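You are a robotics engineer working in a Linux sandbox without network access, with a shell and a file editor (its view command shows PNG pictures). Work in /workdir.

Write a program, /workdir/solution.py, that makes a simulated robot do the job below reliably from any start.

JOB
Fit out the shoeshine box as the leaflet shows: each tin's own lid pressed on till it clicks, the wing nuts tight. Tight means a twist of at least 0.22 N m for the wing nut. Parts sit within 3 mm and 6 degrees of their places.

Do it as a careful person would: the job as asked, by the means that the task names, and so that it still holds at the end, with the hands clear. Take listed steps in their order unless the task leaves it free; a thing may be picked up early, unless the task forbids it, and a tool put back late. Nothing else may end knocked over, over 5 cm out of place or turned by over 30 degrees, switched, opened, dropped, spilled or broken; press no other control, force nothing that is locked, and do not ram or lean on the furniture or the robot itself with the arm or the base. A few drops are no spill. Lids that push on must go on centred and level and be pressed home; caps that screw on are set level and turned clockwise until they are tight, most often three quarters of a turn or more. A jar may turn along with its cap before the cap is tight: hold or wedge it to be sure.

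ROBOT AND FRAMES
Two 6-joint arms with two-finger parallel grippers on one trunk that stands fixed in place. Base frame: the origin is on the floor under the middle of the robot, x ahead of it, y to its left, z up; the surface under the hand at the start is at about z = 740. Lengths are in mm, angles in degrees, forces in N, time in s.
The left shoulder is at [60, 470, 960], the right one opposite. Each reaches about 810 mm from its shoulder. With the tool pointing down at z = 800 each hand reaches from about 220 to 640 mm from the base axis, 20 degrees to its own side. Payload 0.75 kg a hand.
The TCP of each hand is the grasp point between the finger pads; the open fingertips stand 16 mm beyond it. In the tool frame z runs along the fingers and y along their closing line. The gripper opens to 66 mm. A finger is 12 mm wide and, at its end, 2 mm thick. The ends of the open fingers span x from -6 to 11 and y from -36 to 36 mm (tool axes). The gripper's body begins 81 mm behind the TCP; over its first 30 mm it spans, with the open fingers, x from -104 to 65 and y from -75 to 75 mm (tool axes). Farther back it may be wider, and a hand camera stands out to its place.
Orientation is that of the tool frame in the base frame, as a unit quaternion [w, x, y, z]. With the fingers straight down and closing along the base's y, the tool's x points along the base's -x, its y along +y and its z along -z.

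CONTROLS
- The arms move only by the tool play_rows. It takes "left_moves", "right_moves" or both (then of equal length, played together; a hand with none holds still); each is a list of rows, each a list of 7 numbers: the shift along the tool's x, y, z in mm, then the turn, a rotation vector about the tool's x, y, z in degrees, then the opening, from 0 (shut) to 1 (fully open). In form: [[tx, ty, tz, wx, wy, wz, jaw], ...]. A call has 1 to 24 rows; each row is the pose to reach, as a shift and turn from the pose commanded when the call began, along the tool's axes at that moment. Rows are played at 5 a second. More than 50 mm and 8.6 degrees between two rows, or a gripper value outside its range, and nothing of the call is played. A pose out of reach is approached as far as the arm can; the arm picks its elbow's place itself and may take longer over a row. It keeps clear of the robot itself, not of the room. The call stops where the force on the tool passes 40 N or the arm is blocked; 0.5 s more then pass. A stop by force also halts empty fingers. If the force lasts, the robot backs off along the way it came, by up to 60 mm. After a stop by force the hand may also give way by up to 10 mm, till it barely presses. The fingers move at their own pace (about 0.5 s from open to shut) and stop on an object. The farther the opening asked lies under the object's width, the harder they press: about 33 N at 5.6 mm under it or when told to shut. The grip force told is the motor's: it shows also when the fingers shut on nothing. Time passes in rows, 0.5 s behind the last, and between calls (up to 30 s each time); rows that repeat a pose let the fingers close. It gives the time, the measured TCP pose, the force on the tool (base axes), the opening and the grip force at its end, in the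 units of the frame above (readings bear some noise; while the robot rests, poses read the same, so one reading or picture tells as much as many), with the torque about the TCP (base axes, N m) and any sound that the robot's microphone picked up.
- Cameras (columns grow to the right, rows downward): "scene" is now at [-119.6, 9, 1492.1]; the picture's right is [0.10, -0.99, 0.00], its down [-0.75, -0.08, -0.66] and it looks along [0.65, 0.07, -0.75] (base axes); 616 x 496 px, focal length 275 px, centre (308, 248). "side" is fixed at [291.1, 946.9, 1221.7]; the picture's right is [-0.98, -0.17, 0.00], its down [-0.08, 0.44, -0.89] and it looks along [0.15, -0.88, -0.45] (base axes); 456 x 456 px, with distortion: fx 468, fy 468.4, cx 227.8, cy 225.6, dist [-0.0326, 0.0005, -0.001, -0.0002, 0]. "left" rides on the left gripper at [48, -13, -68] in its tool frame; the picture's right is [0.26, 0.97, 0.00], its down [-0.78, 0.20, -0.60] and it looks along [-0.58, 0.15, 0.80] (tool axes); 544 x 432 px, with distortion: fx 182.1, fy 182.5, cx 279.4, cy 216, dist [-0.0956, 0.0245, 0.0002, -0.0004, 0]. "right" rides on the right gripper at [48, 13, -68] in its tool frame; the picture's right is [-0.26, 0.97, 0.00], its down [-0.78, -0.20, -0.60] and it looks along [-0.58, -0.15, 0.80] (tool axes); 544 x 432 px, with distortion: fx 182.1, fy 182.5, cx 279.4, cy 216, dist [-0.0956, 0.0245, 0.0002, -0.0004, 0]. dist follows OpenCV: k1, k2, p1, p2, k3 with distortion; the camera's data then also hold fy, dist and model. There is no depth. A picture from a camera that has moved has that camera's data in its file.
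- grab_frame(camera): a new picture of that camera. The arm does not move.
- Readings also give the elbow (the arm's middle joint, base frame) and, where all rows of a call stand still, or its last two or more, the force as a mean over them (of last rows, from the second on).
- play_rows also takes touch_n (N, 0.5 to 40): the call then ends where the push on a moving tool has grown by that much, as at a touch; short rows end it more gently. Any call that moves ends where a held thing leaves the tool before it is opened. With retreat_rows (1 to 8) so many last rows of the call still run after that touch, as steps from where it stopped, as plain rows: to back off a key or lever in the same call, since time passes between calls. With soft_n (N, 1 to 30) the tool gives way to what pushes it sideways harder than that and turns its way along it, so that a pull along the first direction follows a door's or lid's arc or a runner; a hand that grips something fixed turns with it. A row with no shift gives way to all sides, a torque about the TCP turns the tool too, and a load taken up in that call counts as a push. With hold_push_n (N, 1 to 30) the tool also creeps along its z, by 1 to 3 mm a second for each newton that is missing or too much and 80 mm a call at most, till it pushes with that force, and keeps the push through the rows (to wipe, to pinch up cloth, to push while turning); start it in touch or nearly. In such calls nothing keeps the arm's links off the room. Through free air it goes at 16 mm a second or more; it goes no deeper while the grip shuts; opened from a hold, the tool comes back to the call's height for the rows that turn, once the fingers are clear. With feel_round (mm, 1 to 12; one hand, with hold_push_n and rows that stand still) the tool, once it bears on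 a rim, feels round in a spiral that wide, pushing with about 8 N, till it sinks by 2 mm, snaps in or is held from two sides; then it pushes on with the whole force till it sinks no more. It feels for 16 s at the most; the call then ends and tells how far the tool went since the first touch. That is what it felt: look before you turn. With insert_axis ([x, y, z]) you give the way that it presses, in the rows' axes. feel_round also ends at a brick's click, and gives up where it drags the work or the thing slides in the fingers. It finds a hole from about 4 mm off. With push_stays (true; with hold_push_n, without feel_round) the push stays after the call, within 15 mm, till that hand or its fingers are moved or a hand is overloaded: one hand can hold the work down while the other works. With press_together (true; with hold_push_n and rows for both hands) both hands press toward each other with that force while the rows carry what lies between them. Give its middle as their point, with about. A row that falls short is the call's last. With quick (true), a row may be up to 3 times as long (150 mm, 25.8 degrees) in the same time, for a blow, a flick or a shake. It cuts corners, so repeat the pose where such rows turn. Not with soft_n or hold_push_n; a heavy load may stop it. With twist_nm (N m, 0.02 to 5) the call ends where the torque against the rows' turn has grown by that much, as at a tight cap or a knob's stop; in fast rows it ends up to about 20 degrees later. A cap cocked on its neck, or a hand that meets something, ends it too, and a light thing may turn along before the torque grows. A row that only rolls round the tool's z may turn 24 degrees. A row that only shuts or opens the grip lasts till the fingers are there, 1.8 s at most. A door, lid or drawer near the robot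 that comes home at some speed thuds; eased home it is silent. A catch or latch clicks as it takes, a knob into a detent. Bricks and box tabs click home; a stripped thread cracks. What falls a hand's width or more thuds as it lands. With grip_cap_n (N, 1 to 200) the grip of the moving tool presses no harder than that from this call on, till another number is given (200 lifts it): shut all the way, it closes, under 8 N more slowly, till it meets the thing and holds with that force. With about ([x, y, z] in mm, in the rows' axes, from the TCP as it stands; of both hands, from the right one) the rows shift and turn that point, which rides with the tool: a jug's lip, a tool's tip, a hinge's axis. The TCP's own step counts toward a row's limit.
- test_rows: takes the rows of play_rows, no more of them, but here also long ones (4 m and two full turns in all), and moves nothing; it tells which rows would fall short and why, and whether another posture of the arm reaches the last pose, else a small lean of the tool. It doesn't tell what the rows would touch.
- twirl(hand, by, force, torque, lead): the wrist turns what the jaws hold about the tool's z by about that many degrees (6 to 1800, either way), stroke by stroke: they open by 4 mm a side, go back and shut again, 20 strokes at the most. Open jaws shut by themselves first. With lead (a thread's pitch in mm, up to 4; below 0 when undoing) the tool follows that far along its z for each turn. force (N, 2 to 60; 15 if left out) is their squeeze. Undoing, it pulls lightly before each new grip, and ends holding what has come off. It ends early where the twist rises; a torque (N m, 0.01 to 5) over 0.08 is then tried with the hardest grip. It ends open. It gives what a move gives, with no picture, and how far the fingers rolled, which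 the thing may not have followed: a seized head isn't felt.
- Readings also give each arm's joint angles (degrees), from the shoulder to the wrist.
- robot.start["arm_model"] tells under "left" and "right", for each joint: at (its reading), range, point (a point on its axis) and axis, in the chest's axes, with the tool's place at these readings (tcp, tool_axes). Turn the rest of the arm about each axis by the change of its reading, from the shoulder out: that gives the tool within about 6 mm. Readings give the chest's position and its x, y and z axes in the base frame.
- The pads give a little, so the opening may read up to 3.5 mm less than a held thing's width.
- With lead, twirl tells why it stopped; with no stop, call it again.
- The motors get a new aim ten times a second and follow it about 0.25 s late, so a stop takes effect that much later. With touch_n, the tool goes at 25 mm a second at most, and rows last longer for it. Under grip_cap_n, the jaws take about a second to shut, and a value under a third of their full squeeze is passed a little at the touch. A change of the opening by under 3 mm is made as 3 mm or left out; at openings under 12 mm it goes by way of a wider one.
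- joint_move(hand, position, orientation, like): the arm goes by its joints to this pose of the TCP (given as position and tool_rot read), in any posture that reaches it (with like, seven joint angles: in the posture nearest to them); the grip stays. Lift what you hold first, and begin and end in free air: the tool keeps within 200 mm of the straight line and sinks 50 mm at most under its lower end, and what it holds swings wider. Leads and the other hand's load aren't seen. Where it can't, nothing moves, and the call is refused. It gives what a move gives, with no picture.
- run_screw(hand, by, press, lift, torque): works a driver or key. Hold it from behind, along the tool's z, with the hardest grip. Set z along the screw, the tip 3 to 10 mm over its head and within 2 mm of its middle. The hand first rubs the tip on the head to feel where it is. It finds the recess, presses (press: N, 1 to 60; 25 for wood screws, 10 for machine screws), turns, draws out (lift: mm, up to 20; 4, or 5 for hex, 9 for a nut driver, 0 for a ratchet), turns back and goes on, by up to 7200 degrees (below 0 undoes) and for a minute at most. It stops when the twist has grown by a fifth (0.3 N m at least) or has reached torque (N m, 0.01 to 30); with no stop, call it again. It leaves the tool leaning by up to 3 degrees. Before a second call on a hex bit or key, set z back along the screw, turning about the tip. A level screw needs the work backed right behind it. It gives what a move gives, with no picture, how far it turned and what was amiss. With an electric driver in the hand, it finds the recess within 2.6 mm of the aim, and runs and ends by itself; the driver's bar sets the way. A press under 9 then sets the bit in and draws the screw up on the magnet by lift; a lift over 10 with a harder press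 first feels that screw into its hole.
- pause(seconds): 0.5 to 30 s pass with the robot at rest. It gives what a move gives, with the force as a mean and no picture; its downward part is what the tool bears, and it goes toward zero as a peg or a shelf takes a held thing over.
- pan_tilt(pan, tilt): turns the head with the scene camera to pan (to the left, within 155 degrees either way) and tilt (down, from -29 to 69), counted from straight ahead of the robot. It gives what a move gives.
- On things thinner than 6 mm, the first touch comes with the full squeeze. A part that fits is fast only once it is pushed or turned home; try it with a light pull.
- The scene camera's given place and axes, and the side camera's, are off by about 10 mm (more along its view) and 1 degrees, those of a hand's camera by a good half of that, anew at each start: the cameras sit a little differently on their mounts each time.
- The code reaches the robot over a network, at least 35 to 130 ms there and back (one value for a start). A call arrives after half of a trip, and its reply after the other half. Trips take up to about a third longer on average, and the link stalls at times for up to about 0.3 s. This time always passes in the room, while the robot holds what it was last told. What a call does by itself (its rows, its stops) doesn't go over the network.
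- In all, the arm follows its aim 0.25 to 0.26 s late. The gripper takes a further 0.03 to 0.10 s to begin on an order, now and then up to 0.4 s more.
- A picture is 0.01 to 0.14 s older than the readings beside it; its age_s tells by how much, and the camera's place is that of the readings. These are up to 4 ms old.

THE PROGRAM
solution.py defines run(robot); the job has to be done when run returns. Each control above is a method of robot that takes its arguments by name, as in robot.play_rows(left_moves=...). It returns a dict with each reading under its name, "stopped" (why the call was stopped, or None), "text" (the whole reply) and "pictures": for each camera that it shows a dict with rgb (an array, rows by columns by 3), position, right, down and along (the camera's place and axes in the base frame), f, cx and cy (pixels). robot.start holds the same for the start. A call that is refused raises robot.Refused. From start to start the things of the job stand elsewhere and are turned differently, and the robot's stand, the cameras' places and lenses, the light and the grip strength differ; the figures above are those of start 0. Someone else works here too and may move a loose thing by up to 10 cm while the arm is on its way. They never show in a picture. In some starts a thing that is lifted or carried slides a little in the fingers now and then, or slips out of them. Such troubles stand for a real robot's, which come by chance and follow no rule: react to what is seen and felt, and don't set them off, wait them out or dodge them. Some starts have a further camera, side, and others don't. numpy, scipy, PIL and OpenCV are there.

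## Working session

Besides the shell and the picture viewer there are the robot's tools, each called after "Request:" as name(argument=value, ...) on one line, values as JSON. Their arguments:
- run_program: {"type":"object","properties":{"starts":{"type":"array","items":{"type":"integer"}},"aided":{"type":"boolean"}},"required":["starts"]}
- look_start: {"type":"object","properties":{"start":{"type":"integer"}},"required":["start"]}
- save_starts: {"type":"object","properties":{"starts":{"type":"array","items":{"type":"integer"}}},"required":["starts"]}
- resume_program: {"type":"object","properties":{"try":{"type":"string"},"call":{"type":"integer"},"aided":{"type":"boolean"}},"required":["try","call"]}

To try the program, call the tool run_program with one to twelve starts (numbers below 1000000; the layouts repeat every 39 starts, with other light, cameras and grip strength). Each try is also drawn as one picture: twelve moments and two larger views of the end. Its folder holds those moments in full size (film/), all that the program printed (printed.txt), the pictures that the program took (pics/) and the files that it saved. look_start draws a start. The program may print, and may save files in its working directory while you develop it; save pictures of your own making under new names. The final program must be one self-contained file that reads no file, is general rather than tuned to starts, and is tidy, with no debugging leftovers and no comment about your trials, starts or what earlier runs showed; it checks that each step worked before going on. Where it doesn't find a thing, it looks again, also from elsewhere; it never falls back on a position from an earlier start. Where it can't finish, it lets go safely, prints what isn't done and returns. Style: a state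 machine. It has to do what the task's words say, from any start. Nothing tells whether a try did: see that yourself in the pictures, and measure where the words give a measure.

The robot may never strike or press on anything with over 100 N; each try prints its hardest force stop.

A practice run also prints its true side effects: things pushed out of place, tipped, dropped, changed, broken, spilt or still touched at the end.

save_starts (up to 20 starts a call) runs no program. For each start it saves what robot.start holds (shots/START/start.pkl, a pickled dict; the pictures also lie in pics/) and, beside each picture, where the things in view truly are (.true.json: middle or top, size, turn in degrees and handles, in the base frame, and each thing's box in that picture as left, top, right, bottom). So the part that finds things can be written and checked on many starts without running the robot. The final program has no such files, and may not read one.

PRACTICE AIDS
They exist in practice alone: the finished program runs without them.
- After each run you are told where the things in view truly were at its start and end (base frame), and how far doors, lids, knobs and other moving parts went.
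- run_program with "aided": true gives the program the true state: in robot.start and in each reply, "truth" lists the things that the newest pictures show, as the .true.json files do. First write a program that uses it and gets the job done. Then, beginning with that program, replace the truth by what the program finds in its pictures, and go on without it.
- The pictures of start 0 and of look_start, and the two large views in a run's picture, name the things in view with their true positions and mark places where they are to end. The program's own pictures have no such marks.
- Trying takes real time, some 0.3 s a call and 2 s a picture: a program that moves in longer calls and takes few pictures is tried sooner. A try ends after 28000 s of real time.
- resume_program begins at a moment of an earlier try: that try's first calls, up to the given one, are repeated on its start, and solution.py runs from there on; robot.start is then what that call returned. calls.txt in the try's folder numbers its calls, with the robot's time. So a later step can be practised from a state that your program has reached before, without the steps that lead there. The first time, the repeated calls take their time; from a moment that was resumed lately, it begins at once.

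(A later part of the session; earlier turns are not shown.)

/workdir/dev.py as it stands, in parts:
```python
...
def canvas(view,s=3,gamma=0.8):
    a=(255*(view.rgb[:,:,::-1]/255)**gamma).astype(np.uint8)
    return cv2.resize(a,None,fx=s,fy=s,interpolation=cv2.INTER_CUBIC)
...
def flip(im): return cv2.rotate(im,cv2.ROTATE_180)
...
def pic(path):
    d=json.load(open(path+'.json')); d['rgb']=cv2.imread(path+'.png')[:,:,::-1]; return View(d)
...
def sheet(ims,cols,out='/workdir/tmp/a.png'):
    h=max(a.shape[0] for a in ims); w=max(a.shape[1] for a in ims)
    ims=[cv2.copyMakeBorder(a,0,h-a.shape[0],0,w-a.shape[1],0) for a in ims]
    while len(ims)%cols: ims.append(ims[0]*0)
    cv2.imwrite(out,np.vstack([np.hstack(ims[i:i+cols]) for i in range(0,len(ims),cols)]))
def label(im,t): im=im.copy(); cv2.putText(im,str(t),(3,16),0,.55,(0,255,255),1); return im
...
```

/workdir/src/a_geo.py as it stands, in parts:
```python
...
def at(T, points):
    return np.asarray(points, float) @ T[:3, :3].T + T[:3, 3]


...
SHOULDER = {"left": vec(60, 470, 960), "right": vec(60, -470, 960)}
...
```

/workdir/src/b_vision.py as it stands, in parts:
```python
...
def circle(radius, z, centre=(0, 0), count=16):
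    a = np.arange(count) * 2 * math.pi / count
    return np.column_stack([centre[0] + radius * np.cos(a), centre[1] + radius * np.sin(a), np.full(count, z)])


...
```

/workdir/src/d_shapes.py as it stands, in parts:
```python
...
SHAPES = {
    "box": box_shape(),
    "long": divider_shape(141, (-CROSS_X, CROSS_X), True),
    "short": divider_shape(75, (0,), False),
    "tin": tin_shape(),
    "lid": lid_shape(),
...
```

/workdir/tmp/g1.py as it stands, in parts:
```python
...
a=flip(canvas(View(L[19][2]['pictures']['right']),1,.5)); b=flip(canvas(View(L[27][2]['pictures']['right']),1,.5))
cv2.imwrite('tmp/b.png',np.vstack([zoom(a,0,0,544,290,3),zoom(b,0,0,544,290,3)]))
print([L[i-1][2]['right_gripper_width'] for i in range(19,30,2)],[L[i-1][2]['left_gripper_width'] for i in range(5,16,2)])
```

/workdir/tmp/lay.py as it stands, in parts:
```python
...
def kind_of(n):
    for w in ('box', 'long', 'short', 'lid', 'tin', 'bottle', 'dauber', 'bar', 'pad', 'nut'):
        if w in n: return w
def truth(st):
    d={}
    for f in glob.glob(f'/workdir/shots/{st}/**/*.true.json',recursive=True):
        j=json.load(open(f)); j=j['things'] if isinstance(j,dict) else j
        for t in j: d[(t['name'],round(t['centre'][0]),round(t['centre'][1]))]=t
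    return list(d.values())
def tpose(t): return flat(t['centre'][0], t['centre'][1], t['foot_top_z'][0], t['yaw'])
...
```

```bash
cd /workdir && for f in e6 e7 e8 e9 e10 e11 e12 e13 e14; do echo "#### $f"; cat exp/$f.py; done; cat tmp/fake.py tmp/q1.py tmp/w1.py tmp/lay.py
```

```text
#### e6
def main(robot):
    cell,L,R,T,box=setup(robot); P=cell.P
    for th,slot,entry in ((T['long'][0],flat(0,0,12),32),(T['short'][0],flat(47,0,12,90),32),(T['short'][1],flat(-47,0,12,90),32)):
        plan=P.choose(R,th,box.T@slot); seat=slot@plan.place.twin
        pick(cell,plan,th); tool=hover(cell,R,th,box,seat,entry)
        for k in range(2):
            o=feel(R,8,3); cell.filter.loosen(th.part,.5,.3,1,1,4,.5); cell.filter.loosen(box.part,1,1,0,0,0,.5)
            r=cell.look(R,box,th); say(' felt',[fs(f) for f in r],rel(th,box,seat),R.force,tr(robot,th.name))
            if rel(th,box,seat)[2]<2: break
        release(cell,R,th,box,plan.grasp,seat)
    import os; print(os.getcwd(),os.path.exists('/workdir/runs'))
#### e7
def main(robot):
    BASE[0]=77
    robot.start.update(robot.pause(seconds=0.5))
    robot.start['pictures']={h:robot.grab_frame(camera=h)['pictures'][h] for h in SIDE}
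    cell=Cell(robot); R=cell.arms['right']; R.go(raised(R.T,110))
    cell,L,R,T,box=setup(robot,cell); P=cell.P
    for th in T['long']+T['short']: th.hand_to(box,.5,.5,.1,.1,.1,.3)
    keep((cell,T),'ready')
    th=T['tin'][0]; slot=flat(0,-39,6)
    for th,slot in zip(T['tin'],(flat(0,-39,6),flat(-95,-39,6))):
        plan=P.choose(L,th,box.T@slot,drops=range(19)); seat=slot@plan.place.twin; d=plan.place.drop; say(th.name,d)
        pick(cell,plan,th); a=L
        tool=lambda h: raised(box.T@seat@inv(th.local),h)
        P.travel(a,tool(50)); r=cell.look(a,box,th); say(' hover',[fs(f) for f in r],rel(th,box,seat))
        a.go(tool(22),6); r=cell.look(a,box,th); say(' hover',[fs(f) for f in r],rel(th,box,seat))
        a.go(tool(11),4); r=cell.look(a,box,th); say(' hover',[fs(f) for f in r],rel(th,box,seat),a.force)
        keep((cell,T,th,seat,plan))
        a.go(tool(d),2); r=cell.look(a,box,th); say(' down',[fs(f) for f in r],rel(th,box,seat),a.force,tr(robot,th.name))
        release(cell,a,th,box,plan.grasp,seat)
        keep((cell,T),'placed')
#### e8
def press(cell,a,box,spot,push):
    best=None
    for lean in range(-30,31,5):
        for hd in range(0,360,10):
            tip=vec(7.4 if lean<0 else -2.5 if lean>0 else 2.4,0,16)
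            R=leaning(hd,lean); tips=[vec(7.4,0,16),vec(-2.5,0,16)]
            tip=min(tips,key=lambda p:(R@p)[2]) if lean else vec(2.4,0,16)
            tool=box.T@pose(spot,R)@pose(-tip); q=a.joints(tool)
            if q is None: continue
            c=strain(q)+(lean/15)**2
            if best and c>best[0]: continue
            g=cell.P.clearance(a,q,0,[(box.shape,box.T,0)]+[(t.shape,t.T,0) for t in cell.things if t.kind in('long','short')],6)
            c+=8*(1-g/6)**2
            if not best or c<best[0]: best=(c,tool,lean,hd,g)
    say('press',best[2:]); rel_=inv(box.T)@best[1]
    cell.P.travel(a,raised(box.T@rel_,45),0); cell.look(a,box)
    a.go(raised(box.T@rel_,10),6)
    for k in range(2):
        o=a.follow([a.q]*10,hold_push_n=push,insert_axis=(-a.T[2,:3]).tolist())
        say('  pressed',unstep(inv(box.T@rel_)@a.T),(a.T-box.T@rel_)[:3,3],a.force,tr(cell.robot,'lid'),o.keys() if k==0 else '')
    a.go(raised(a.T,50),10); a.grip(40)
def main(robot):
    cell,T=restore(robot,'016_start36',141); P=cell.P; L=cell.arms['left']; box=T['box'][0]
    P.travel(L,raised(L.T,60))
    for tin,slot in zip(T['tin'],(flat(0,-39,19),flat(-95,-39,19))):
        th=[t for t in T['lid'] if t.name.split()[0] in tin.name][0]
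        plan=P.choose(L,th,box.T@slot,drops=range(7,19)); seat=slot@plan.place.twin; d=plan.place.drop; say(th.name,d)
        pick(cell,plan,th); a=L
        tool=lambda h: raised(box.T@seat@inv(th.local),h)
        P.travel(a,tool(45)); r=cell.look(a,box,tin,th); say(' hover',[fs(f) for f in r],rel(th,box,seat),rel(tin,box,slot))
        a.go(tool(22),6); r=cell.look(a,box,tin,th); say(' hover',[fs(f) for f in r],rel(th,box,seat),rel(tin,box,slot))
        a.go(tool(14),3); r=cell.look(a,box,th); say(' hover',[fs(f) for f in r],rel(th,box,seat),a.force)
        keep((cell,T,th,seat,plan))
        a.go(tool(d),2); r=cell.look(a,box,th); say(' down',[fs(f) for f in r],rel(th,box,seat),a.force,tr(robot,th.name))
        release(cell,a,th,box,plan.grasp,seat)
        press(cell,a,box,at(slot,(0,0,10)),25)
        cell.filter.loosen(th.part,1,1,4,2,2,0); r=cell.look(a,box,th); say(' after',[fs(f) for f in r],rel(th,box,seat),tr(robot,th.name))
        keep((cell,T),'placed')
#### e9
def main(robot):
    cell,T=restore(robot,'017_start36',200); P=cell.P; L=cell.arms['left']; R=cell.arms['right']; box=T['box'][0]
    out=[]
    for a,spot,hd,lean in ((L,(430,400,740),-40,0),(L,(560,170,740),0,20),(R,(300,-250,740),80,-15)):
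        if a is R: park(cell,L)
        tool=pose(spot,leaning(hd,lean))@pose((-2.4,0,-16))
        P.travel(a,raised(tool,20),0); a.go(raised(tool,0),4)
        inward=unit((SHOULDER[a.hand]-spot)*vec(1,1,0)); side=np.cross(EZ,inward)
        for dz,di,ds in ((2,0,0),(5,0,0),(8,0,0),(8,3,0),(11,5,0),(11,5,3),(11,5,-3),(14,8,0),(17,12,0),(5,2,0)):
            tgt=a.joints(shifted(tool,-dz*EZ+di*inward+ds*side)); cmd=a.q+a.slack
            row=np.r_[unstep(inv(forward(a.hand,cmd))@forward(a.hand,tgt)),0].tolist()
            o=robot.play_rows(**{a.hand+'_moves':[row]*3}); a.take_readings(o); a.slack=tgt-a.q
            if o['stopped']: a.arrived(o); break
            out.append((a.hand,a.q,tgt,a.force,o[a.hand+'_wrist_torque'])); say(dz,di,ds,a.force,(a.T-tool)[:3,3],a.slack)
        a.go(raised(tool,40),10)
    pickle.dump(out,open('k.pkl','wb'))
    park(cell,R)
    for th,a,slot in ((T['bottle'][0],L,flat(-95,39,6)),(T['dauber'][0],R,flat(-21,39,6)),(T['dauber'][1],R,flat(21,39,6))):
        plan=P.choose(a,th,box.T@slot); seat=slot@plan.place.twin
        pick(cell,plan,th)
        tool=lambda h: raised(box.T@seat@inv(th.local),h)
        P.travel(a,tool(50)); r=cell.look(a,box,th); say(' hover',[fs(f) for f in r],rel(th,box,seat))
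        a.go(tool(22),6); r=cell.look(a,box,th); say(' hover',[fs(f) for f in r],rel(th,box,seat))
        a.go(tool(12),3); r=cell.look(a,box,th); say(' hover',[fs(f) for f in r],rel(th,box,seat),a.force)
        keep((cell,T,th,seat,plan))
        a.go(tool(8),2); say(' low',rel(th,box,seat))
        o=feel(a,4,3); cell.filter.loosen(th.part,.3,.3,.5,.5,.5,.5)
        r=cell.look(a,box,th); say(' felt',[fs(f) for f in r],rel(th,box,seat),a.force,tr(robot,th.name),robot.clock)
        release(cell,a,th,box,plan.grasp,seat)
        keep((cell,T),'placed')
        if a is L: park(cell,L)
#### e10
def main(robot):
    cell,T=restore(robot,'018_start36',292); P=cell.P; L=cell.arms['left']; R=cell.arms['right']; box=T['box'][0]
    T['dauber'][1].local=None
    R.go(raised(R.T,50)); park(cell,R)
    th=T['bar'][0]; slot=flat(0,0,GABLE_Z); a=L
    plan=P.choose(a,th,box.T@slot); seat=slot@plan.place.twin
    pick(cell,plan,th); cell.filter.loosen(box.part,3,3,0,0,0,1)
    tool=lambda h: raised(box.T@seat@inv(th.local),h)
    P.travel(a,tool(55)); r=cell.look(a,box,th); say(' hover',[fs(f) for f in r],rel(th,box,seat))
    a.go(tool(36),6); r=cell.look(a,box,th); say(' hover',[fs(f) for f in r],rel(th,box,seat))
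    say(chase(a,lambda:tool(31))); r=cell.look(a,box,th); say(' hover',[fs(f) for f in r],rel(th,box,seat),a.force,tr(robot,th.name))
    keep((cell,T,th,seat,plan))
    for h in (29,27,25,22):
        a.go(tool(h),2,free=False); say(h,rel(th,box,seat),a.force)
    cell.filter.loosen(th.part,.3,.3,.3,.5,2,.3); r=cell.look(a,box,th); say(' down',[fs(f) for f in r],rel(th,box,seat),a.force,tr(robot,th.name))
    for k in range(2):
        o=feel(a,6,3); cell.filter.loosen(th.part,.3,.3,.5,.5,3,.5)
        r=cell.look(a,box,th); say(' felt',[fs(f) for f in r],rel(th,box,seat),a.force,tr(robot,th.name),robot.clock)
        if rel(th,box,seat)[2]<3: break
    release(cell,a,th,box,plan.grasp,seat)
    park(cell,L)
    P.travel(R,pose((322,-303,800),DOWN)); v=cell.picture(R); say(tr(robot,'nut'),[t for t in robot.last_truth if 'nut' in t['name']])
    keep((cell,T),'placed')
#### e11
def main(robot):
    cell,T=restore(robot,'019_start36',329); P=cell.P; L=cell.arms['left']; R=a=cell.arms['right']; box=T['box'][0]; bar=T['bar'][0]
    th=cell.add('nut1','nut'); th.put(None,flat(322,-303,740,-168),1,1,FLAT,FLAT,FLAT,3)
    g=Grasp((0,0,4),0,16.5,14); g.tool=pose((0,0,4+14),DOWN); GRASPS['nut']=[g]
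    slot=flat(148,0,GABLE_Z+16)
    plan=P.choose(a,th,box.T@slot); pick(cell,plan,th)
    best=min(range(0,360,5),key=lambda y:abs(a.joints(box.T@slot@flat(0,0,0,y)@inv(th.local))[5]+150) if a.joints(box.T@slot@flat(0,0,0,y)@inv(th.local)) is not None else 999)
    seat=slot@flat(0,0,0,best)
    tool=lambda h: raised(box.T@seat@inv(th.local),h)
    P.travel(a,tool(45)); r=cell.look(a,box,bar,th); say(' hover',[fs(f) for f in r],rel(th,box,seat),a.q)
    a.go(tool(25),6); r=cell.look(a,box,bar,th); say(' hover',[fs(f) for f in r],rel(th,box,seat))
    say(chase(a,lambda:tool(15))); r=cell.look(a,box,bar,th); say(' hover',[fs(f) for f in r],rel(th,box,seat),a.force,tr(robot,'nut'))
    keep((cell,T,th,seat,plan))
    o=a.follow([a.q]*12,hold_push_n=3); cell.picture(a); say(' down',rel(th,box,seat),a.force,tr(robot,'nut'))
    for k in range(5):
        o=robot.play_rows(right_moves=[[0,0,0,0,0,12*(i+1),0] for i in range(5)],hold_push_n=3,twist_nm=0.3); a.arrived(o); cell.picture(a)
        say(' turn',rel(th,box,seat),a.q[5],a.force,o['right_wrist_torque'],a.width,tr(robot,'nut'))
        if o['stopped']: break
    keep((cell,T,th,seat,plan),'turned')
#### e12
def main(robot):
    cell,T,th,seat,plan=restore(robot,'020_start36',357); P=cell.P; L=cell.arms['left']; R=a=cell.arms['right']; box=T['box'][0]; bar=T['bar'][0]
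    def roll(deg,per,jaw,free,**k):
        n=math.ceil(abs(deg)/per)
        return a.follow([a.q+vec(0,0,0,0,0,deg*(j+1)/n) for j in range(n)],jaw,free,**k)
    th.hand_to(box,1,1,1,1,1,2); a.go(raised(a.T,5),5,48)
    th.put(box,flat(148,0,th.local[2,3],yaw_of(th.local)),.1,.1,1,.1,.1,3)
    for k in range(16):
        roll(-180 if k else -270,20,50,True); th.local=th.local@flat(0,0,0,180 if k else 0)
        cell.filter.loosen(box.part,.5,.5,0,0,0,.2); cell.filter.loosen(th.part,0,0,.2,0,0,10); r=cell.look(a,box,bar,th)
        goal=lambda: th.T@pose((0,0,6+16),rz(-90)@DOWN)
        e=rotvec(inv(goal())@a.T)[2]
        c=chase(a,goal,0.8,3)
        say([fs(f) for f in r],th.local[2,3]-137.7,e,c,tr(robot,'nut')[0])
        a.grip(0,grip_cap_n=7)
        if not 32<a.width<38: say('width',a.width); return
        q0=a.q[5]; o=roll(180,10,0,False,twist_nm=0.1); th.local=th.local@flat(0,0,-(a.q[5]-q0)/360,q0-a.q[5])
        say(' turn',a.q[5],a.force,o['right_wrist_torque'],a.width,o['right_grip_force'],robot.clock)
        if o['stopped']: break
        a.grip(50)
    keep((cell,T,th,seat,plan),'turned')
    cell.picture(a); say(tr(robot,'nut'))
    a.grip(0,grip_cap_n=200)
    for k in range(16):
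        o=roll(2,2,0,False); cell.picture(a); say(' step',a.q[5],a.slack[5],o['right_wrist_torque'],a.width,tr(robot,'nut')[0],tr(robot,'box'))
        if abs(o['right_wrist_torque'][2])>0.5: break
    a.grip(50); cell.picture(a); a.go(raised(a.T,40),10)
    keep((cell,T,th,seat,plan),'tight')
#### e13
def main(robot):
    cell,T,th,seat,plan=restore(robot,'023_start36',478); P=cell.P; L=cell.arms['left']; R=a=cell.arms['right']; box=T['box'][0]; bar=T['bar'][0]
    def roll(deg,per,jaw,free,**k):
        n=math.ceil(abs(deg)/per)
        return a.follow([a.q+vec(0,0,0,0,0,deg*(j+1)/n) for j in range(n)],jaw,free,**k)
    th.put(box,flat(148,0,138,-51+80),.1,.1,.5,.1,.1,10); cell.filter.loosen(box.part,2,2,0,0,0,1)
    r=cell.look(a,box,bar,th)
    goal=lambda: th.T@pose((0,0,6+16),rz(-90)@DOWN)
    if abs(rotvec(inv(goal())@a.T)[2])>90: th.local=th.local@flat(0,0,0,180)
    a.go(raised(goal(),15),10,50); r=cell.look(a,box,bar,th); chase(a,goal,0.8,3); r=cell.look(a,box,bar,th);chase(a,goal,0.8,3)
    a.grip(0,grip_cap_n=200); say(a.width)
    for k in range(22):
        o=robot.play_rows(right_moves=[[0,0,0,0,0,2,0]]); a.arrived(o); cell.picture(a); say(' step %.1f'%a.q[5],o['right_wrist_torque'],a.width,o['right_grip_force'],tr(robot,'nut')[0],tr(robot,'box'))
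        if abs(o['right_wrist_torque'][2])>0.45: break
    a.grip(50); cell.picture(a); say(tr(robot,'nut')); a.go(raised(a.T,40),10)
    keep((cell,T),'tight')
    th=T['pad'][0]; slot=flat(0,0,GABLE_Z+4); th.put(None,flat(395,-400,748,0),2,2,1,.1,.1,1)
    plan=P.choose(a,th,box.T@slot); seat=slot@plan.place.twin
    pick(cell,plan,th); cell.filter.loosen(box.part,2,2,0,0,0,1)
    tool=lambda h: raised(box.T@seat@inv(th.local),h)
    P.travel(a,tool(45)); r=cell.look(a,box,bar,th); say(' hover',[fs(f) for f in r],rel(th,box,seat))
    a.go(tool(24),6); r=cell.look(a,box,bar,th); say(' hover',[fs(f) for f in r],rel(th,box,seat))
    say(chase(a,lambda:tool(16))); r=cell.look(a,box,bar,th); say(' hover',[fs(f) for f in r],rel(th,box,seat),a.force,tr(robot,th.name))
    keep((cell,T,th,seat,plan))
    for k in range(2):
        o=feel(a,6,3); cell.filter.loosen(th.part,.3,.3,.5,.5,3,.5)
        r=cell.look(a,box,bar,th); say(' felt',[fs(f) for f in r],rel(th,box,seat),a.force,tr(robot,th.name),robot.clock)
        if rel(th,box,seat)[2]<3: break
    release(cell,a,th,box,plan.grasp,seat)
    keep((cell,T),'placed')
#### e14
def main(robot):
    cell,T=restore(robot,'024_start36',536); P=cell.P; R=a=cell.arms['right']; box=T['box'][0]; bar=T['bar'][0]; th=cell.things[-1]
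    th.put(box,flat(148,0,138,-76+80),.1,.1,.5,.1,.1,10); cell.filter.loosen(box.part,1,1,0,0,0,.5)
    r=cell.look(a,box,bar,th)
    goal=lambda: th.T@pose((0,0,6+16),rz(-20)@DOWN)@pose((-1,0,0))
    if a.joints(goal()) is None or a.joints(goal())[5]>20: th.local=th.local@flat(0,0,0,180)
    P.travel(a,raised(goal(),25),26); r=cell.look(a,box,bar,th); a.go(raised(goal(),8),5); chase(a,goal,0.8,3); r=cell.look(a,box,bar,th);chase(a,goal,0.8,3)
    a.grip(18); say(a.width)
    for k in range(30):
        o=robot.play_rows(right_moves=[[0,0,0,0,0,3,18/66]]); a.arrived(o); cell.picture(a); say(' step %.1f'%a.q[5],o['right_wrist_torque'][2],a.width,o['right_grip_force'],tr(robot,'nut')[0][1],tr(robot,'box')[0])
        if abs(o['right_wrist_torque'][2])>1.1 or 'heard' in o: break
    a.grip(50); cell.picture(a); say(tr(robot,'nut')); a.go(raised(a.T,40),10)
from dev import *
from lay import truth,tpose,kind_of
class FakeRobot:
    def __init__(s,st): s.start=pickle.load(open(f'/workdir/shots/{st}/start.pkl','rb'))
def park(cell):
    for a in cell.arms.values(): a.locate(pose((250,-SIDE[a.hand]*520,1080),DOWN))
SL=[('long',flat(0,0,12)),('short',flat(-47,0,12,90)),('short',flat(47,0,12,90))]+[('tin',flat(x,-39,6)) for x in (-95,0,95)]+[('lid',flat(x,-39,19)) for x in (-95,0,95)]+\
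 [('bottle',flat(-95,39,6)),('dauber',flat(-21,39,6)),('dauber',flat(21,39,6)),('bottle',flat(95,39,6)),('bar',flat(0,0,GABLE_Z)),('nut',flat(-148,0,GABLE_Z+16)),('nut',flat(148,0,GABLE_Z+16)),('pad',flat(0,0,GABLE_Z+4))]
from fake import *
st=int(sys.argv[1])
cell=Cell(FakeRobot(st)); park(cell); P=Planner(cell); T={}
for t in truth(st):
    th=cell.add(t['name'],kind_of(t['name'])); th.put(None,tpose(t),1,1,1,1,1,1); T.setdefault(th.kind,[]).append(th)
box=T['box'][0]; print(box.T[:3,3],yaw_of(box.T),{k:len(v) for k,v in T.items()})
for k,slot in SL:
    if not T.get(k): continue
    th=T[k].pop(0); t0=time.time()
    for a in cell.arms.values():
        p=P.choose(a,th,box.T@slot,drops=range(0,19) if k in('tin','lid') else (0,))
        if p: print(k,slot[:2,3],a.hand,'cost %.1f'%p.cost,'lean',p.grasp.lean,'twin %.0f'%yaw_of(p.place.twin),'drop',p.place.drop,'t %.1f'%(time.time()-t0))
    th.put(box,slot,1,1,1,1,1,1)
from dev import *
from lay import *
def rect(v,T=None,z=740,res=2.0,x0=150,x1=950,y0=-750,y1=750):
    X,Y=np.meshgrid(np.arange(x1,x0,-res),np.arange(y1,y0,-res),indexing='ij')
    px=v.project(at(inv(v.read if T is None else T),np.stack([X,Y,np.full_like(X,z)],-1)))
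    return v.sample(v.rgb,px)
if __name__=='__main__':
    ims=[]
    for st in (40,43,45,46,48,50):
        v=pic(f'runs/008_start{st}/pics/005_scene'); im=rect(v,res=1.7).astype(np.uint8)[:,:,::-1].copy()
        for x in range(200,950,100): cv2.putText(im,str(x),(0,int((950-x)/1.7)+4),0,.4,(0,255,255))
        for y in range(-600,700,200): cv2.putText(im,str(y),(int((750-y)/1.7)-12,im.shape[0]-3),0,.4,(0,255,255))
        ims.append(label(im,st%39))
    sheet(ims,2)
    for st in range(39):
        d={kind_of(t['name']):t for t in truth(st)}
        print(st,'bar',d['bar']['centre'][:2],'pad',d['pad']['centre'],d['pad']['yaw'],d['pad']['tilt'],d['pad']['foot_top_z'],end=' | ' if st%2==0 else '\n')
from dev import *
def kind_of(n):
    for w in ('box', 'long', 'short', 'lid', 'tin', 'bottle', 'dauber', 'bar', 'pad', 'nut'):
        if w in n: return w
def truth(st):
    d={}
    for f in glob.glob(f'/workdir/shots/{st}/**/*.true.json',recursive=True):
        j=json.load(open(f)); j=j['things'] if isinstance(j,dict) else j
        for t in j: d[(t['name'],round(t['centre'][0]),round(t['centre'][1]))]=t
    return list(d.values())
def tpose(t): return flat(t['centre'][0], t['centre'][1], t['foot_top_z'][0], t['yaw'])
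if __name__=='__main__':
    tiles=[]
    for st in range(39):
        im=np.full((170,250,3),255,np.uint8); px=lambda p:(np.c_[125-p[:,1]/5,170-(p[:,0]-100)/4.0*0.8-10]*16).astype(np.int32)
        for h in SHOULDER: cv2.polylines(im,[px(circle(584,0,SHOULDER[h][:2],60))],True,(200,200,200),1,cv2.LINE_AA,4)
        for t in truth(st):
            k=kind_of(t['name']); P=at(tpose(t),SHAPES[k].points); H=P[ConvexHull(P[:,:2]).vertices]
            col={'box':(0,100,200),'bar':(0,160,0),'bottle':(255,0,0),'dauber':(0,0,255),'lid':(150,150,150),'tin':(0,0,0)}.get(k,(150,0,150))
            cv2.polylines(im,[px(H)],True,col,1,cv2.LINE_AA,4)
            if k=='box': cv2.polylines(im,[px(at(tpose(t),[(-50,-76,0),(50,-76,0)]))],False,(0,0,0),2,cv2.LINE_AA,4)
        cv2.putText(im,str(st),(3,14),0,.5,(0,0,0)); im[-1]=0; im[:,-1]=0; tiles.append(im)
    tiles+=[tiles[0]*0]*3
    cv2.imwrite('tmp/a.png',np.vstack([np.hstack(tiles[i:i+7]) for i in range(0,42,7)]))
```

```bash
cd /workdir && ./py - <<'E'
from dev import *
from lay import *
tiles=[]
for st in range(39):
    im=np.full((260,380,3),255,np.uint8); px=lambda p:(np.c_[190-p[:,1]/3.2,260-(p[:,0]-130)/3.2]*16).astype(np.int32)
    for h in SHOULDER: cv2.polylines(im,[px(circle(584,0,SHOULDER[h][:2],60))],True,(200,200,200),1,cv2.LINE_AA,4)
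    for t in truth(st):
        k=kind_of(t['name']); P=at(tpose(t),SHAPES[k].points); H=P[ConvexHull(P[:,:2]).vertices]
        col={'box':(0,100,200),'bar':(0,160,0),'bottle':(255,0,0),'dauber':(0,0,255),'lid':(150,150,150),'tin':(0,0,0)}.get(k,(150,0,150))
        cv2.polylines(im,[px(H)],True,col,1,cv2.LINE_AA,4)
        if k=='box': cv2.polylines(im,[px(at(tpose(t),[(-50,-76,0),(50,-76,0)]))],False,(0,0,0),2,cv2.LINE_AA,4)
    cv2.putText(im,str(st),(3,14),0,.5,(0,0,0)); im[-1]=0; im[:,-1]=0; tiles.append(im)
tiles+=[tiles[0]*0]
cv2.imwrite('tmp/a.png',np.vstack([np.hstack(tiles[i:i+5]) for i in range(0,20,5)]))
cv2.imwrite('tmp/b.png',np.vstack([np.hstack(tiles[i:i+5]) for i in range(20,40,5)]))
E
```

```text
(no output)
```

View /workdir/tmp/a.png

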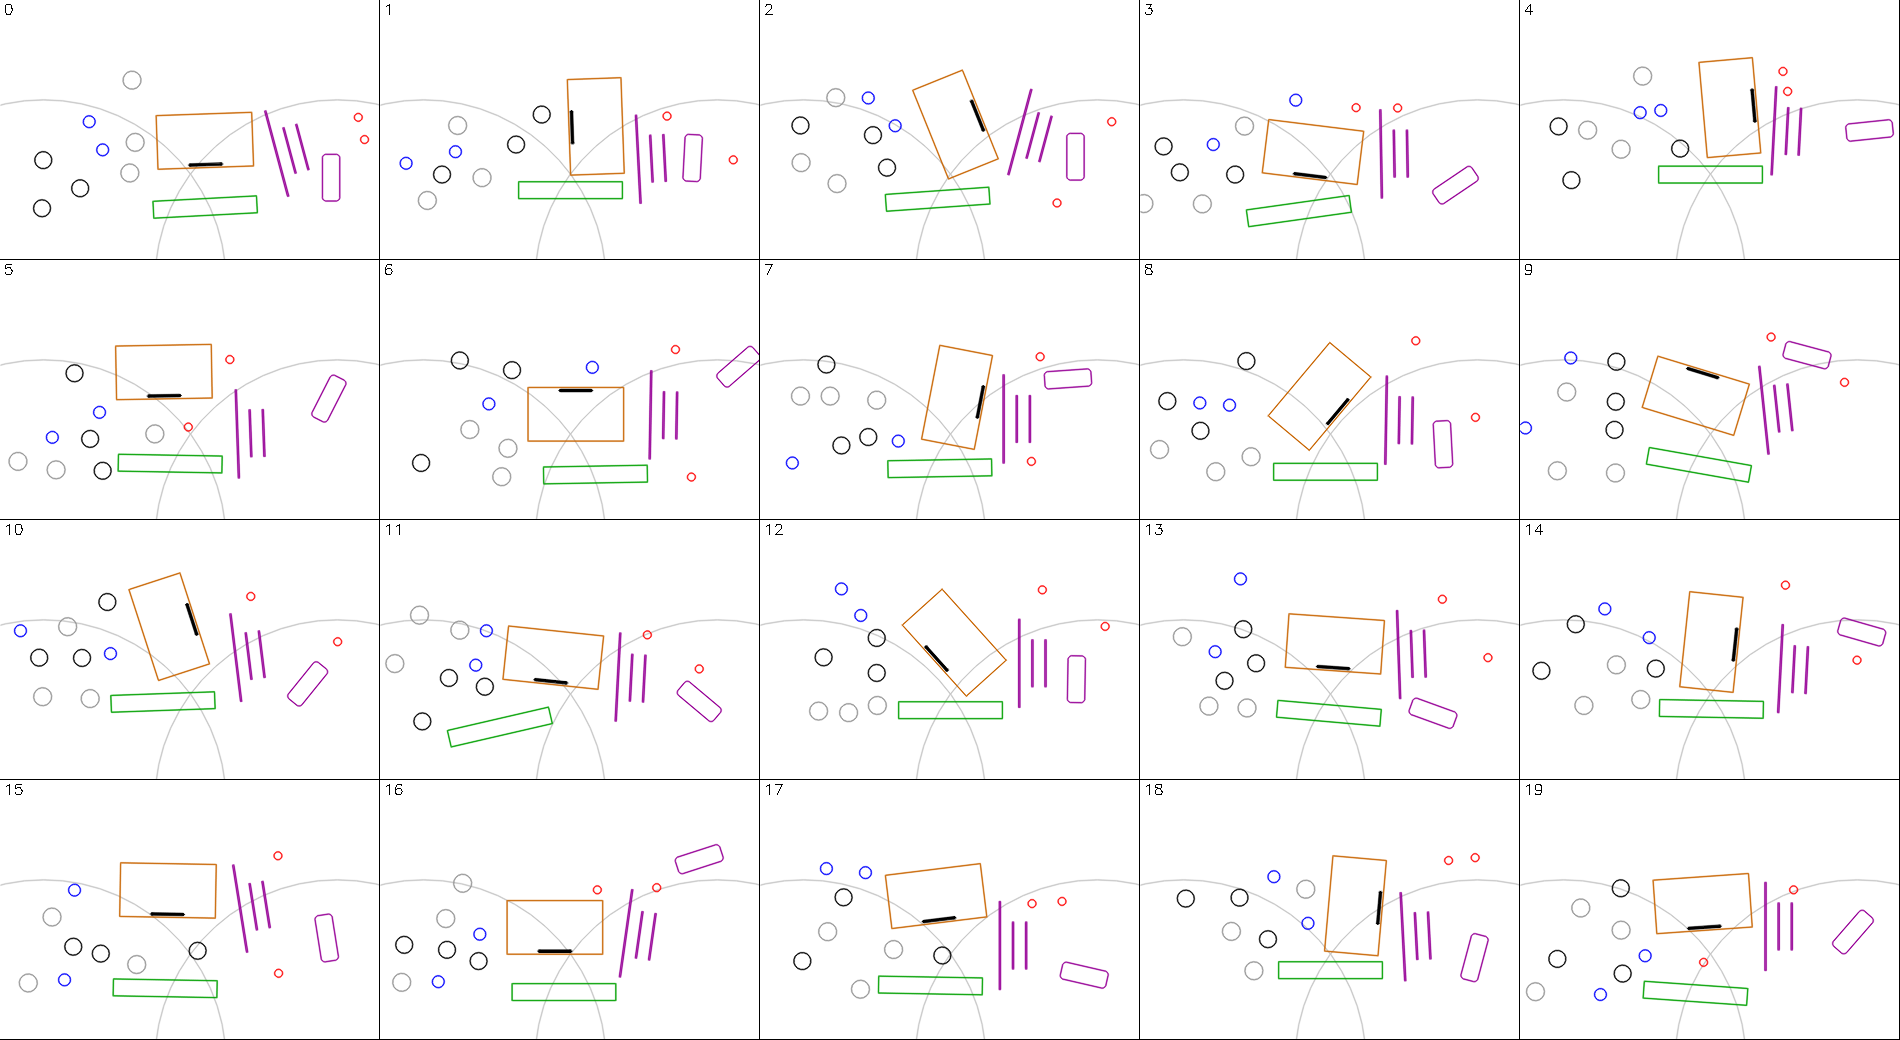

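View /workdir/tmp/b.png

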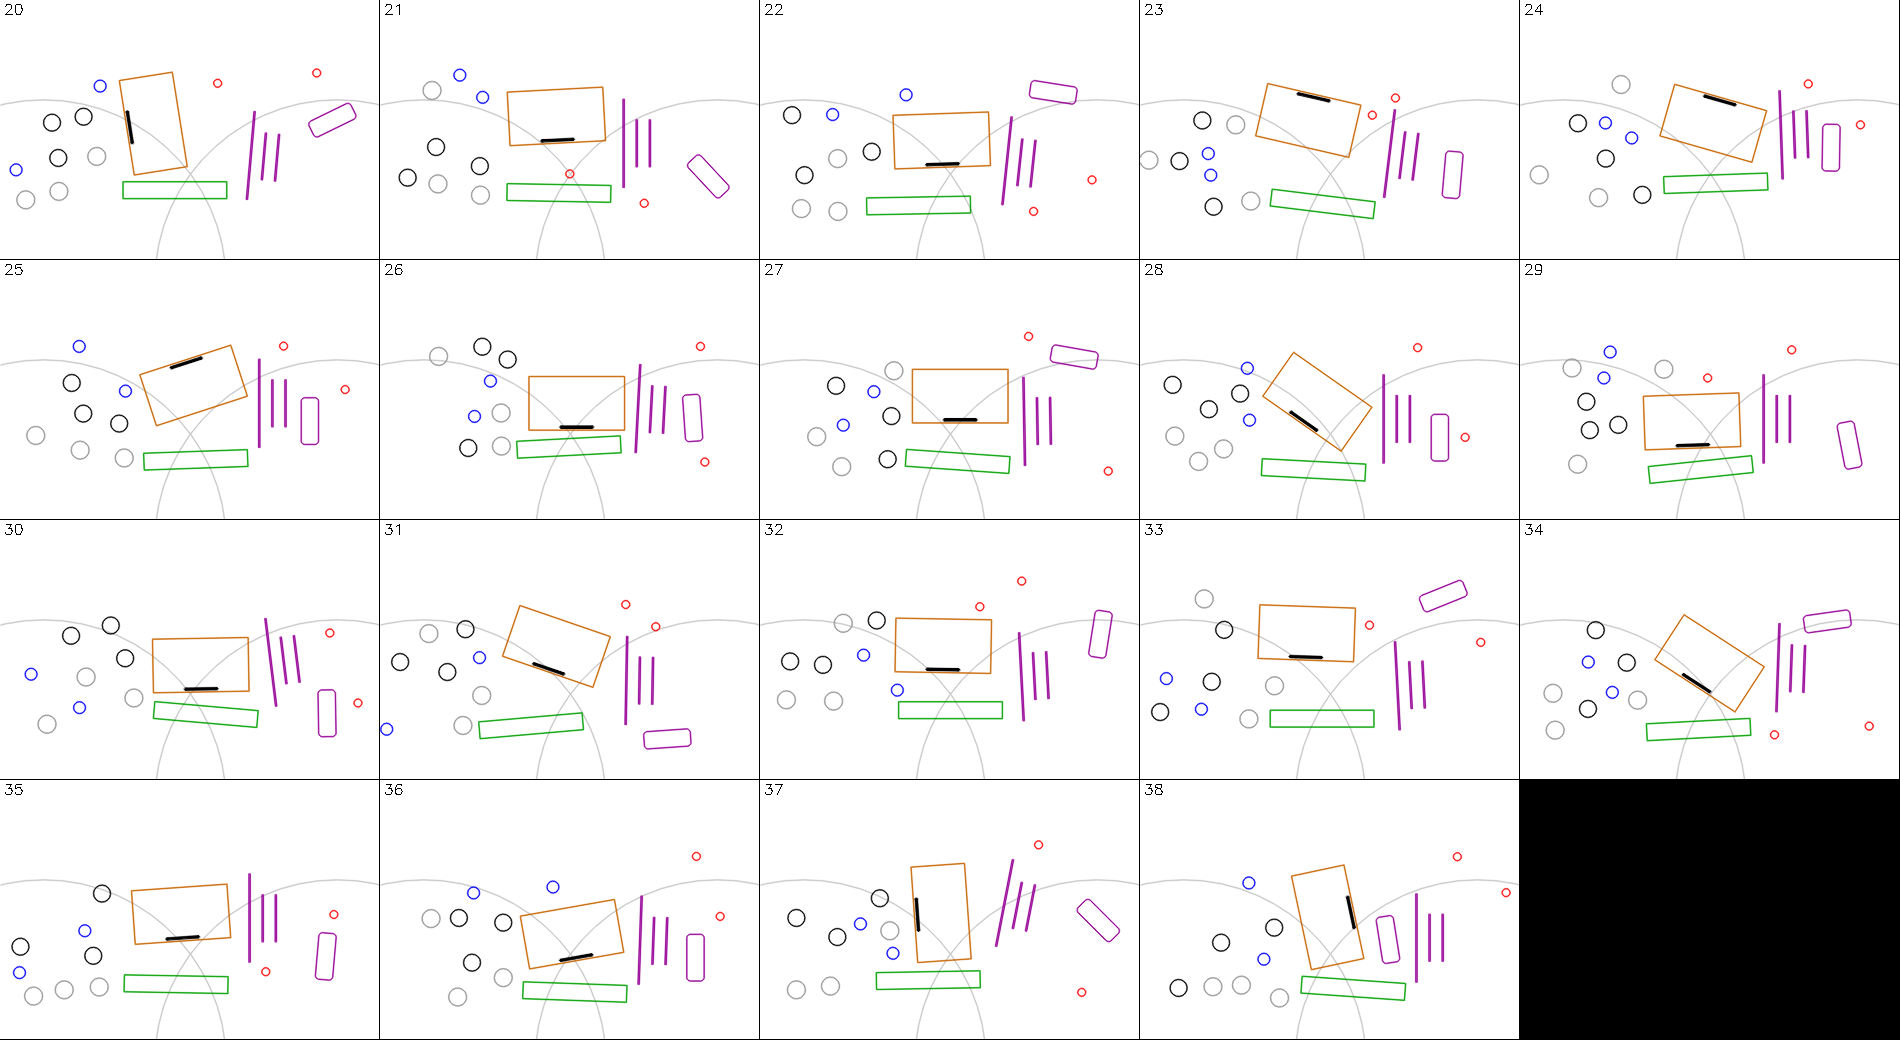

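```bash
cd /workdir && ls runs runs/008_start43/pics | head -90 && ./py - <<'E'
from dev import *
ims=[]
for st in (43,48):
    v=pic(f'runs/008_start{st}/pics/005_scene'); ims.append(canvas(v,3,1.0)[250:1050,150:1750])
sheet(ims,1)
E
```

```text
runs:
003_start13
004_start0
005_start0
006_start0
007_start0
008_start40
008_start41
008_start42
008_start43
008_start44
008_start45
008_start46
008_start47
008_start48
008_start49
008_start50
008_start52
009_start0
009_start41
010_start0
010_start41
011_start0
012_start0
013_start16
013_start29
014_start26
014_start36
015_start36
016_start36
017_start36
018_start36
019_start36
020_start36
021_start36
022_start36
023_start36
024_start36
025_start36

runs/008_start43/pics:
000_left.json
000_left.png
000_right.json
000_right.png
000_scene.json
000_scene.png
000_side.json
000_side.png
005_scene.json
005_scene.png
007_left.json
007_left.png
009_left.json
009_left.png
012_left.json
012_left.png
014_left.json
014_left.png
016_left.json
016_left.png
019_left.json
019_left.png
021_left.json
021_left.png
024_left.json
024_left.png
026_left.json
026_left.png
030_right.json
030_right.png
032_right.json
032_right.png
035_right.json
035_right.png
037_right.json
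037_right.png
039_right.json
039_right.png
042_right.json
042_right.png
044_right.json
044_right.png
047_right.json
047_right.png
049_right.json
049_right.png
```

View /workdir/tmp/a.png

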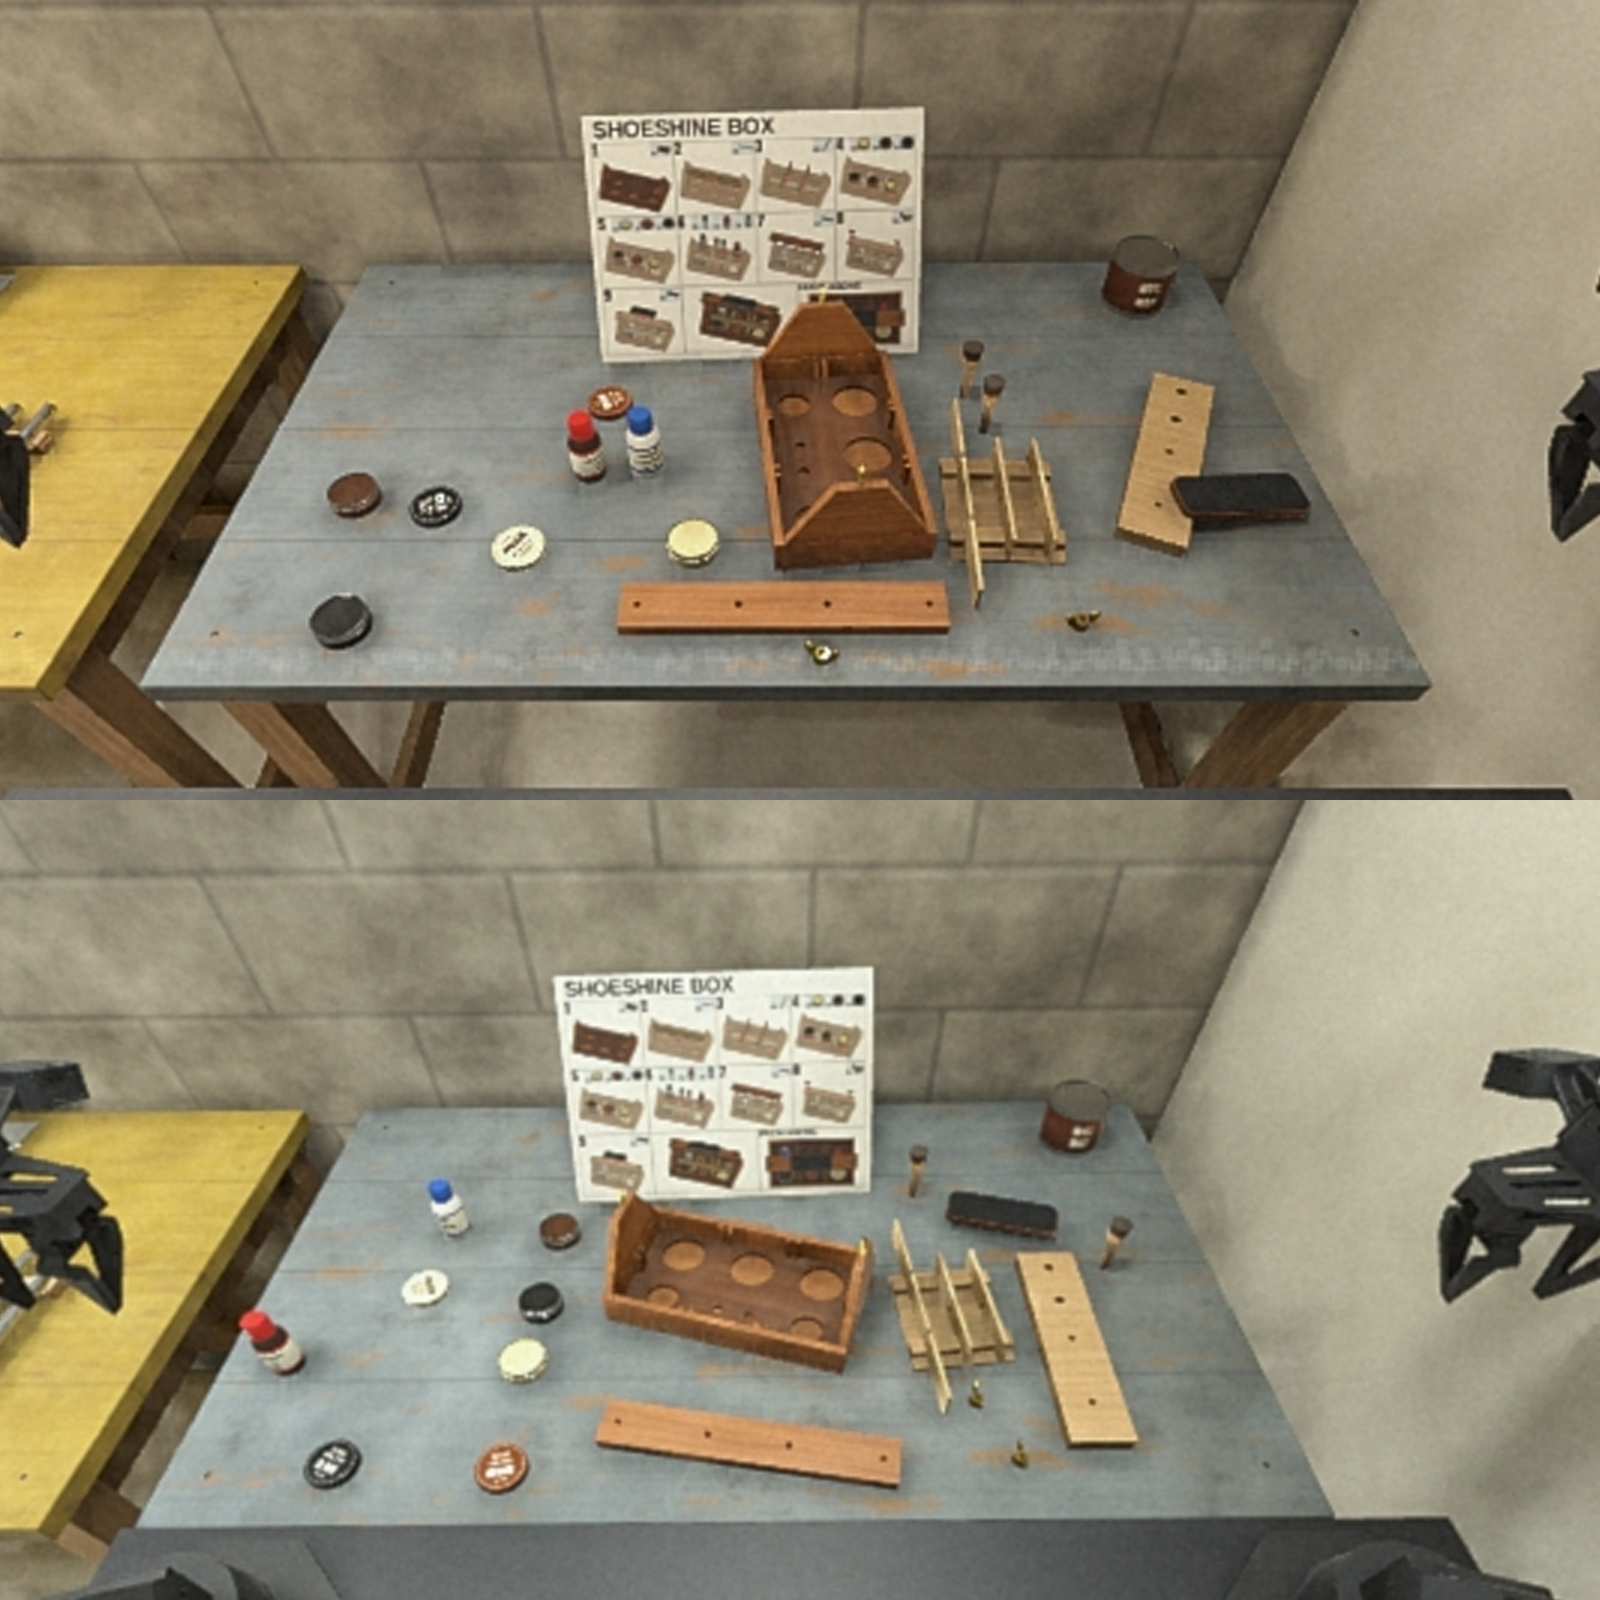

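```bash
cd /workdir && ./py - <<'E'
from dev import *
from lay import *
ims=[]
for n in ('007_left','012_left','016_left','021_left','030_right','035_right','039_right','044_right','049_right'):
    v=pic(f'runs/008_start48/pics/{n}'); ims.append(label(flip(canvas(v,1,1.0)),n+str(v.read[:3,3].round())+str(v.read[:3,2].round(2))))
sheet(ims,3)
print(sorted({t['foot_top_z'][0] for st in range(39) for t in truth(st) if 'dauber' in t['name']}))
print(truth(3)[0], [t['name'] for t in truth(3)])
E
```

```text
[740.0]
{'name': 'shoeshine box', 'centre': [477.0, 56.0, 815.0], 'size': [306.0, 172.0, 150.0], 'yaw': -97.0, 'tilt': 0, 'foot_top_z': [740.0, 890.0], 'box': [134, 137, 294, 261]} ['shoeshine box', 'long divider', 'short divider', 'short divider', 'small black polish tin', 'small brown polish tin', 'small neutral polish tin', 'blue-capped bottle', 'red-capped bottle', 'round dauber', 'round dauber', 'footrest bar', 'rubber-topped foot pad', 'black tin lid', 'brown tin lid', 'neutral tin lid']
```

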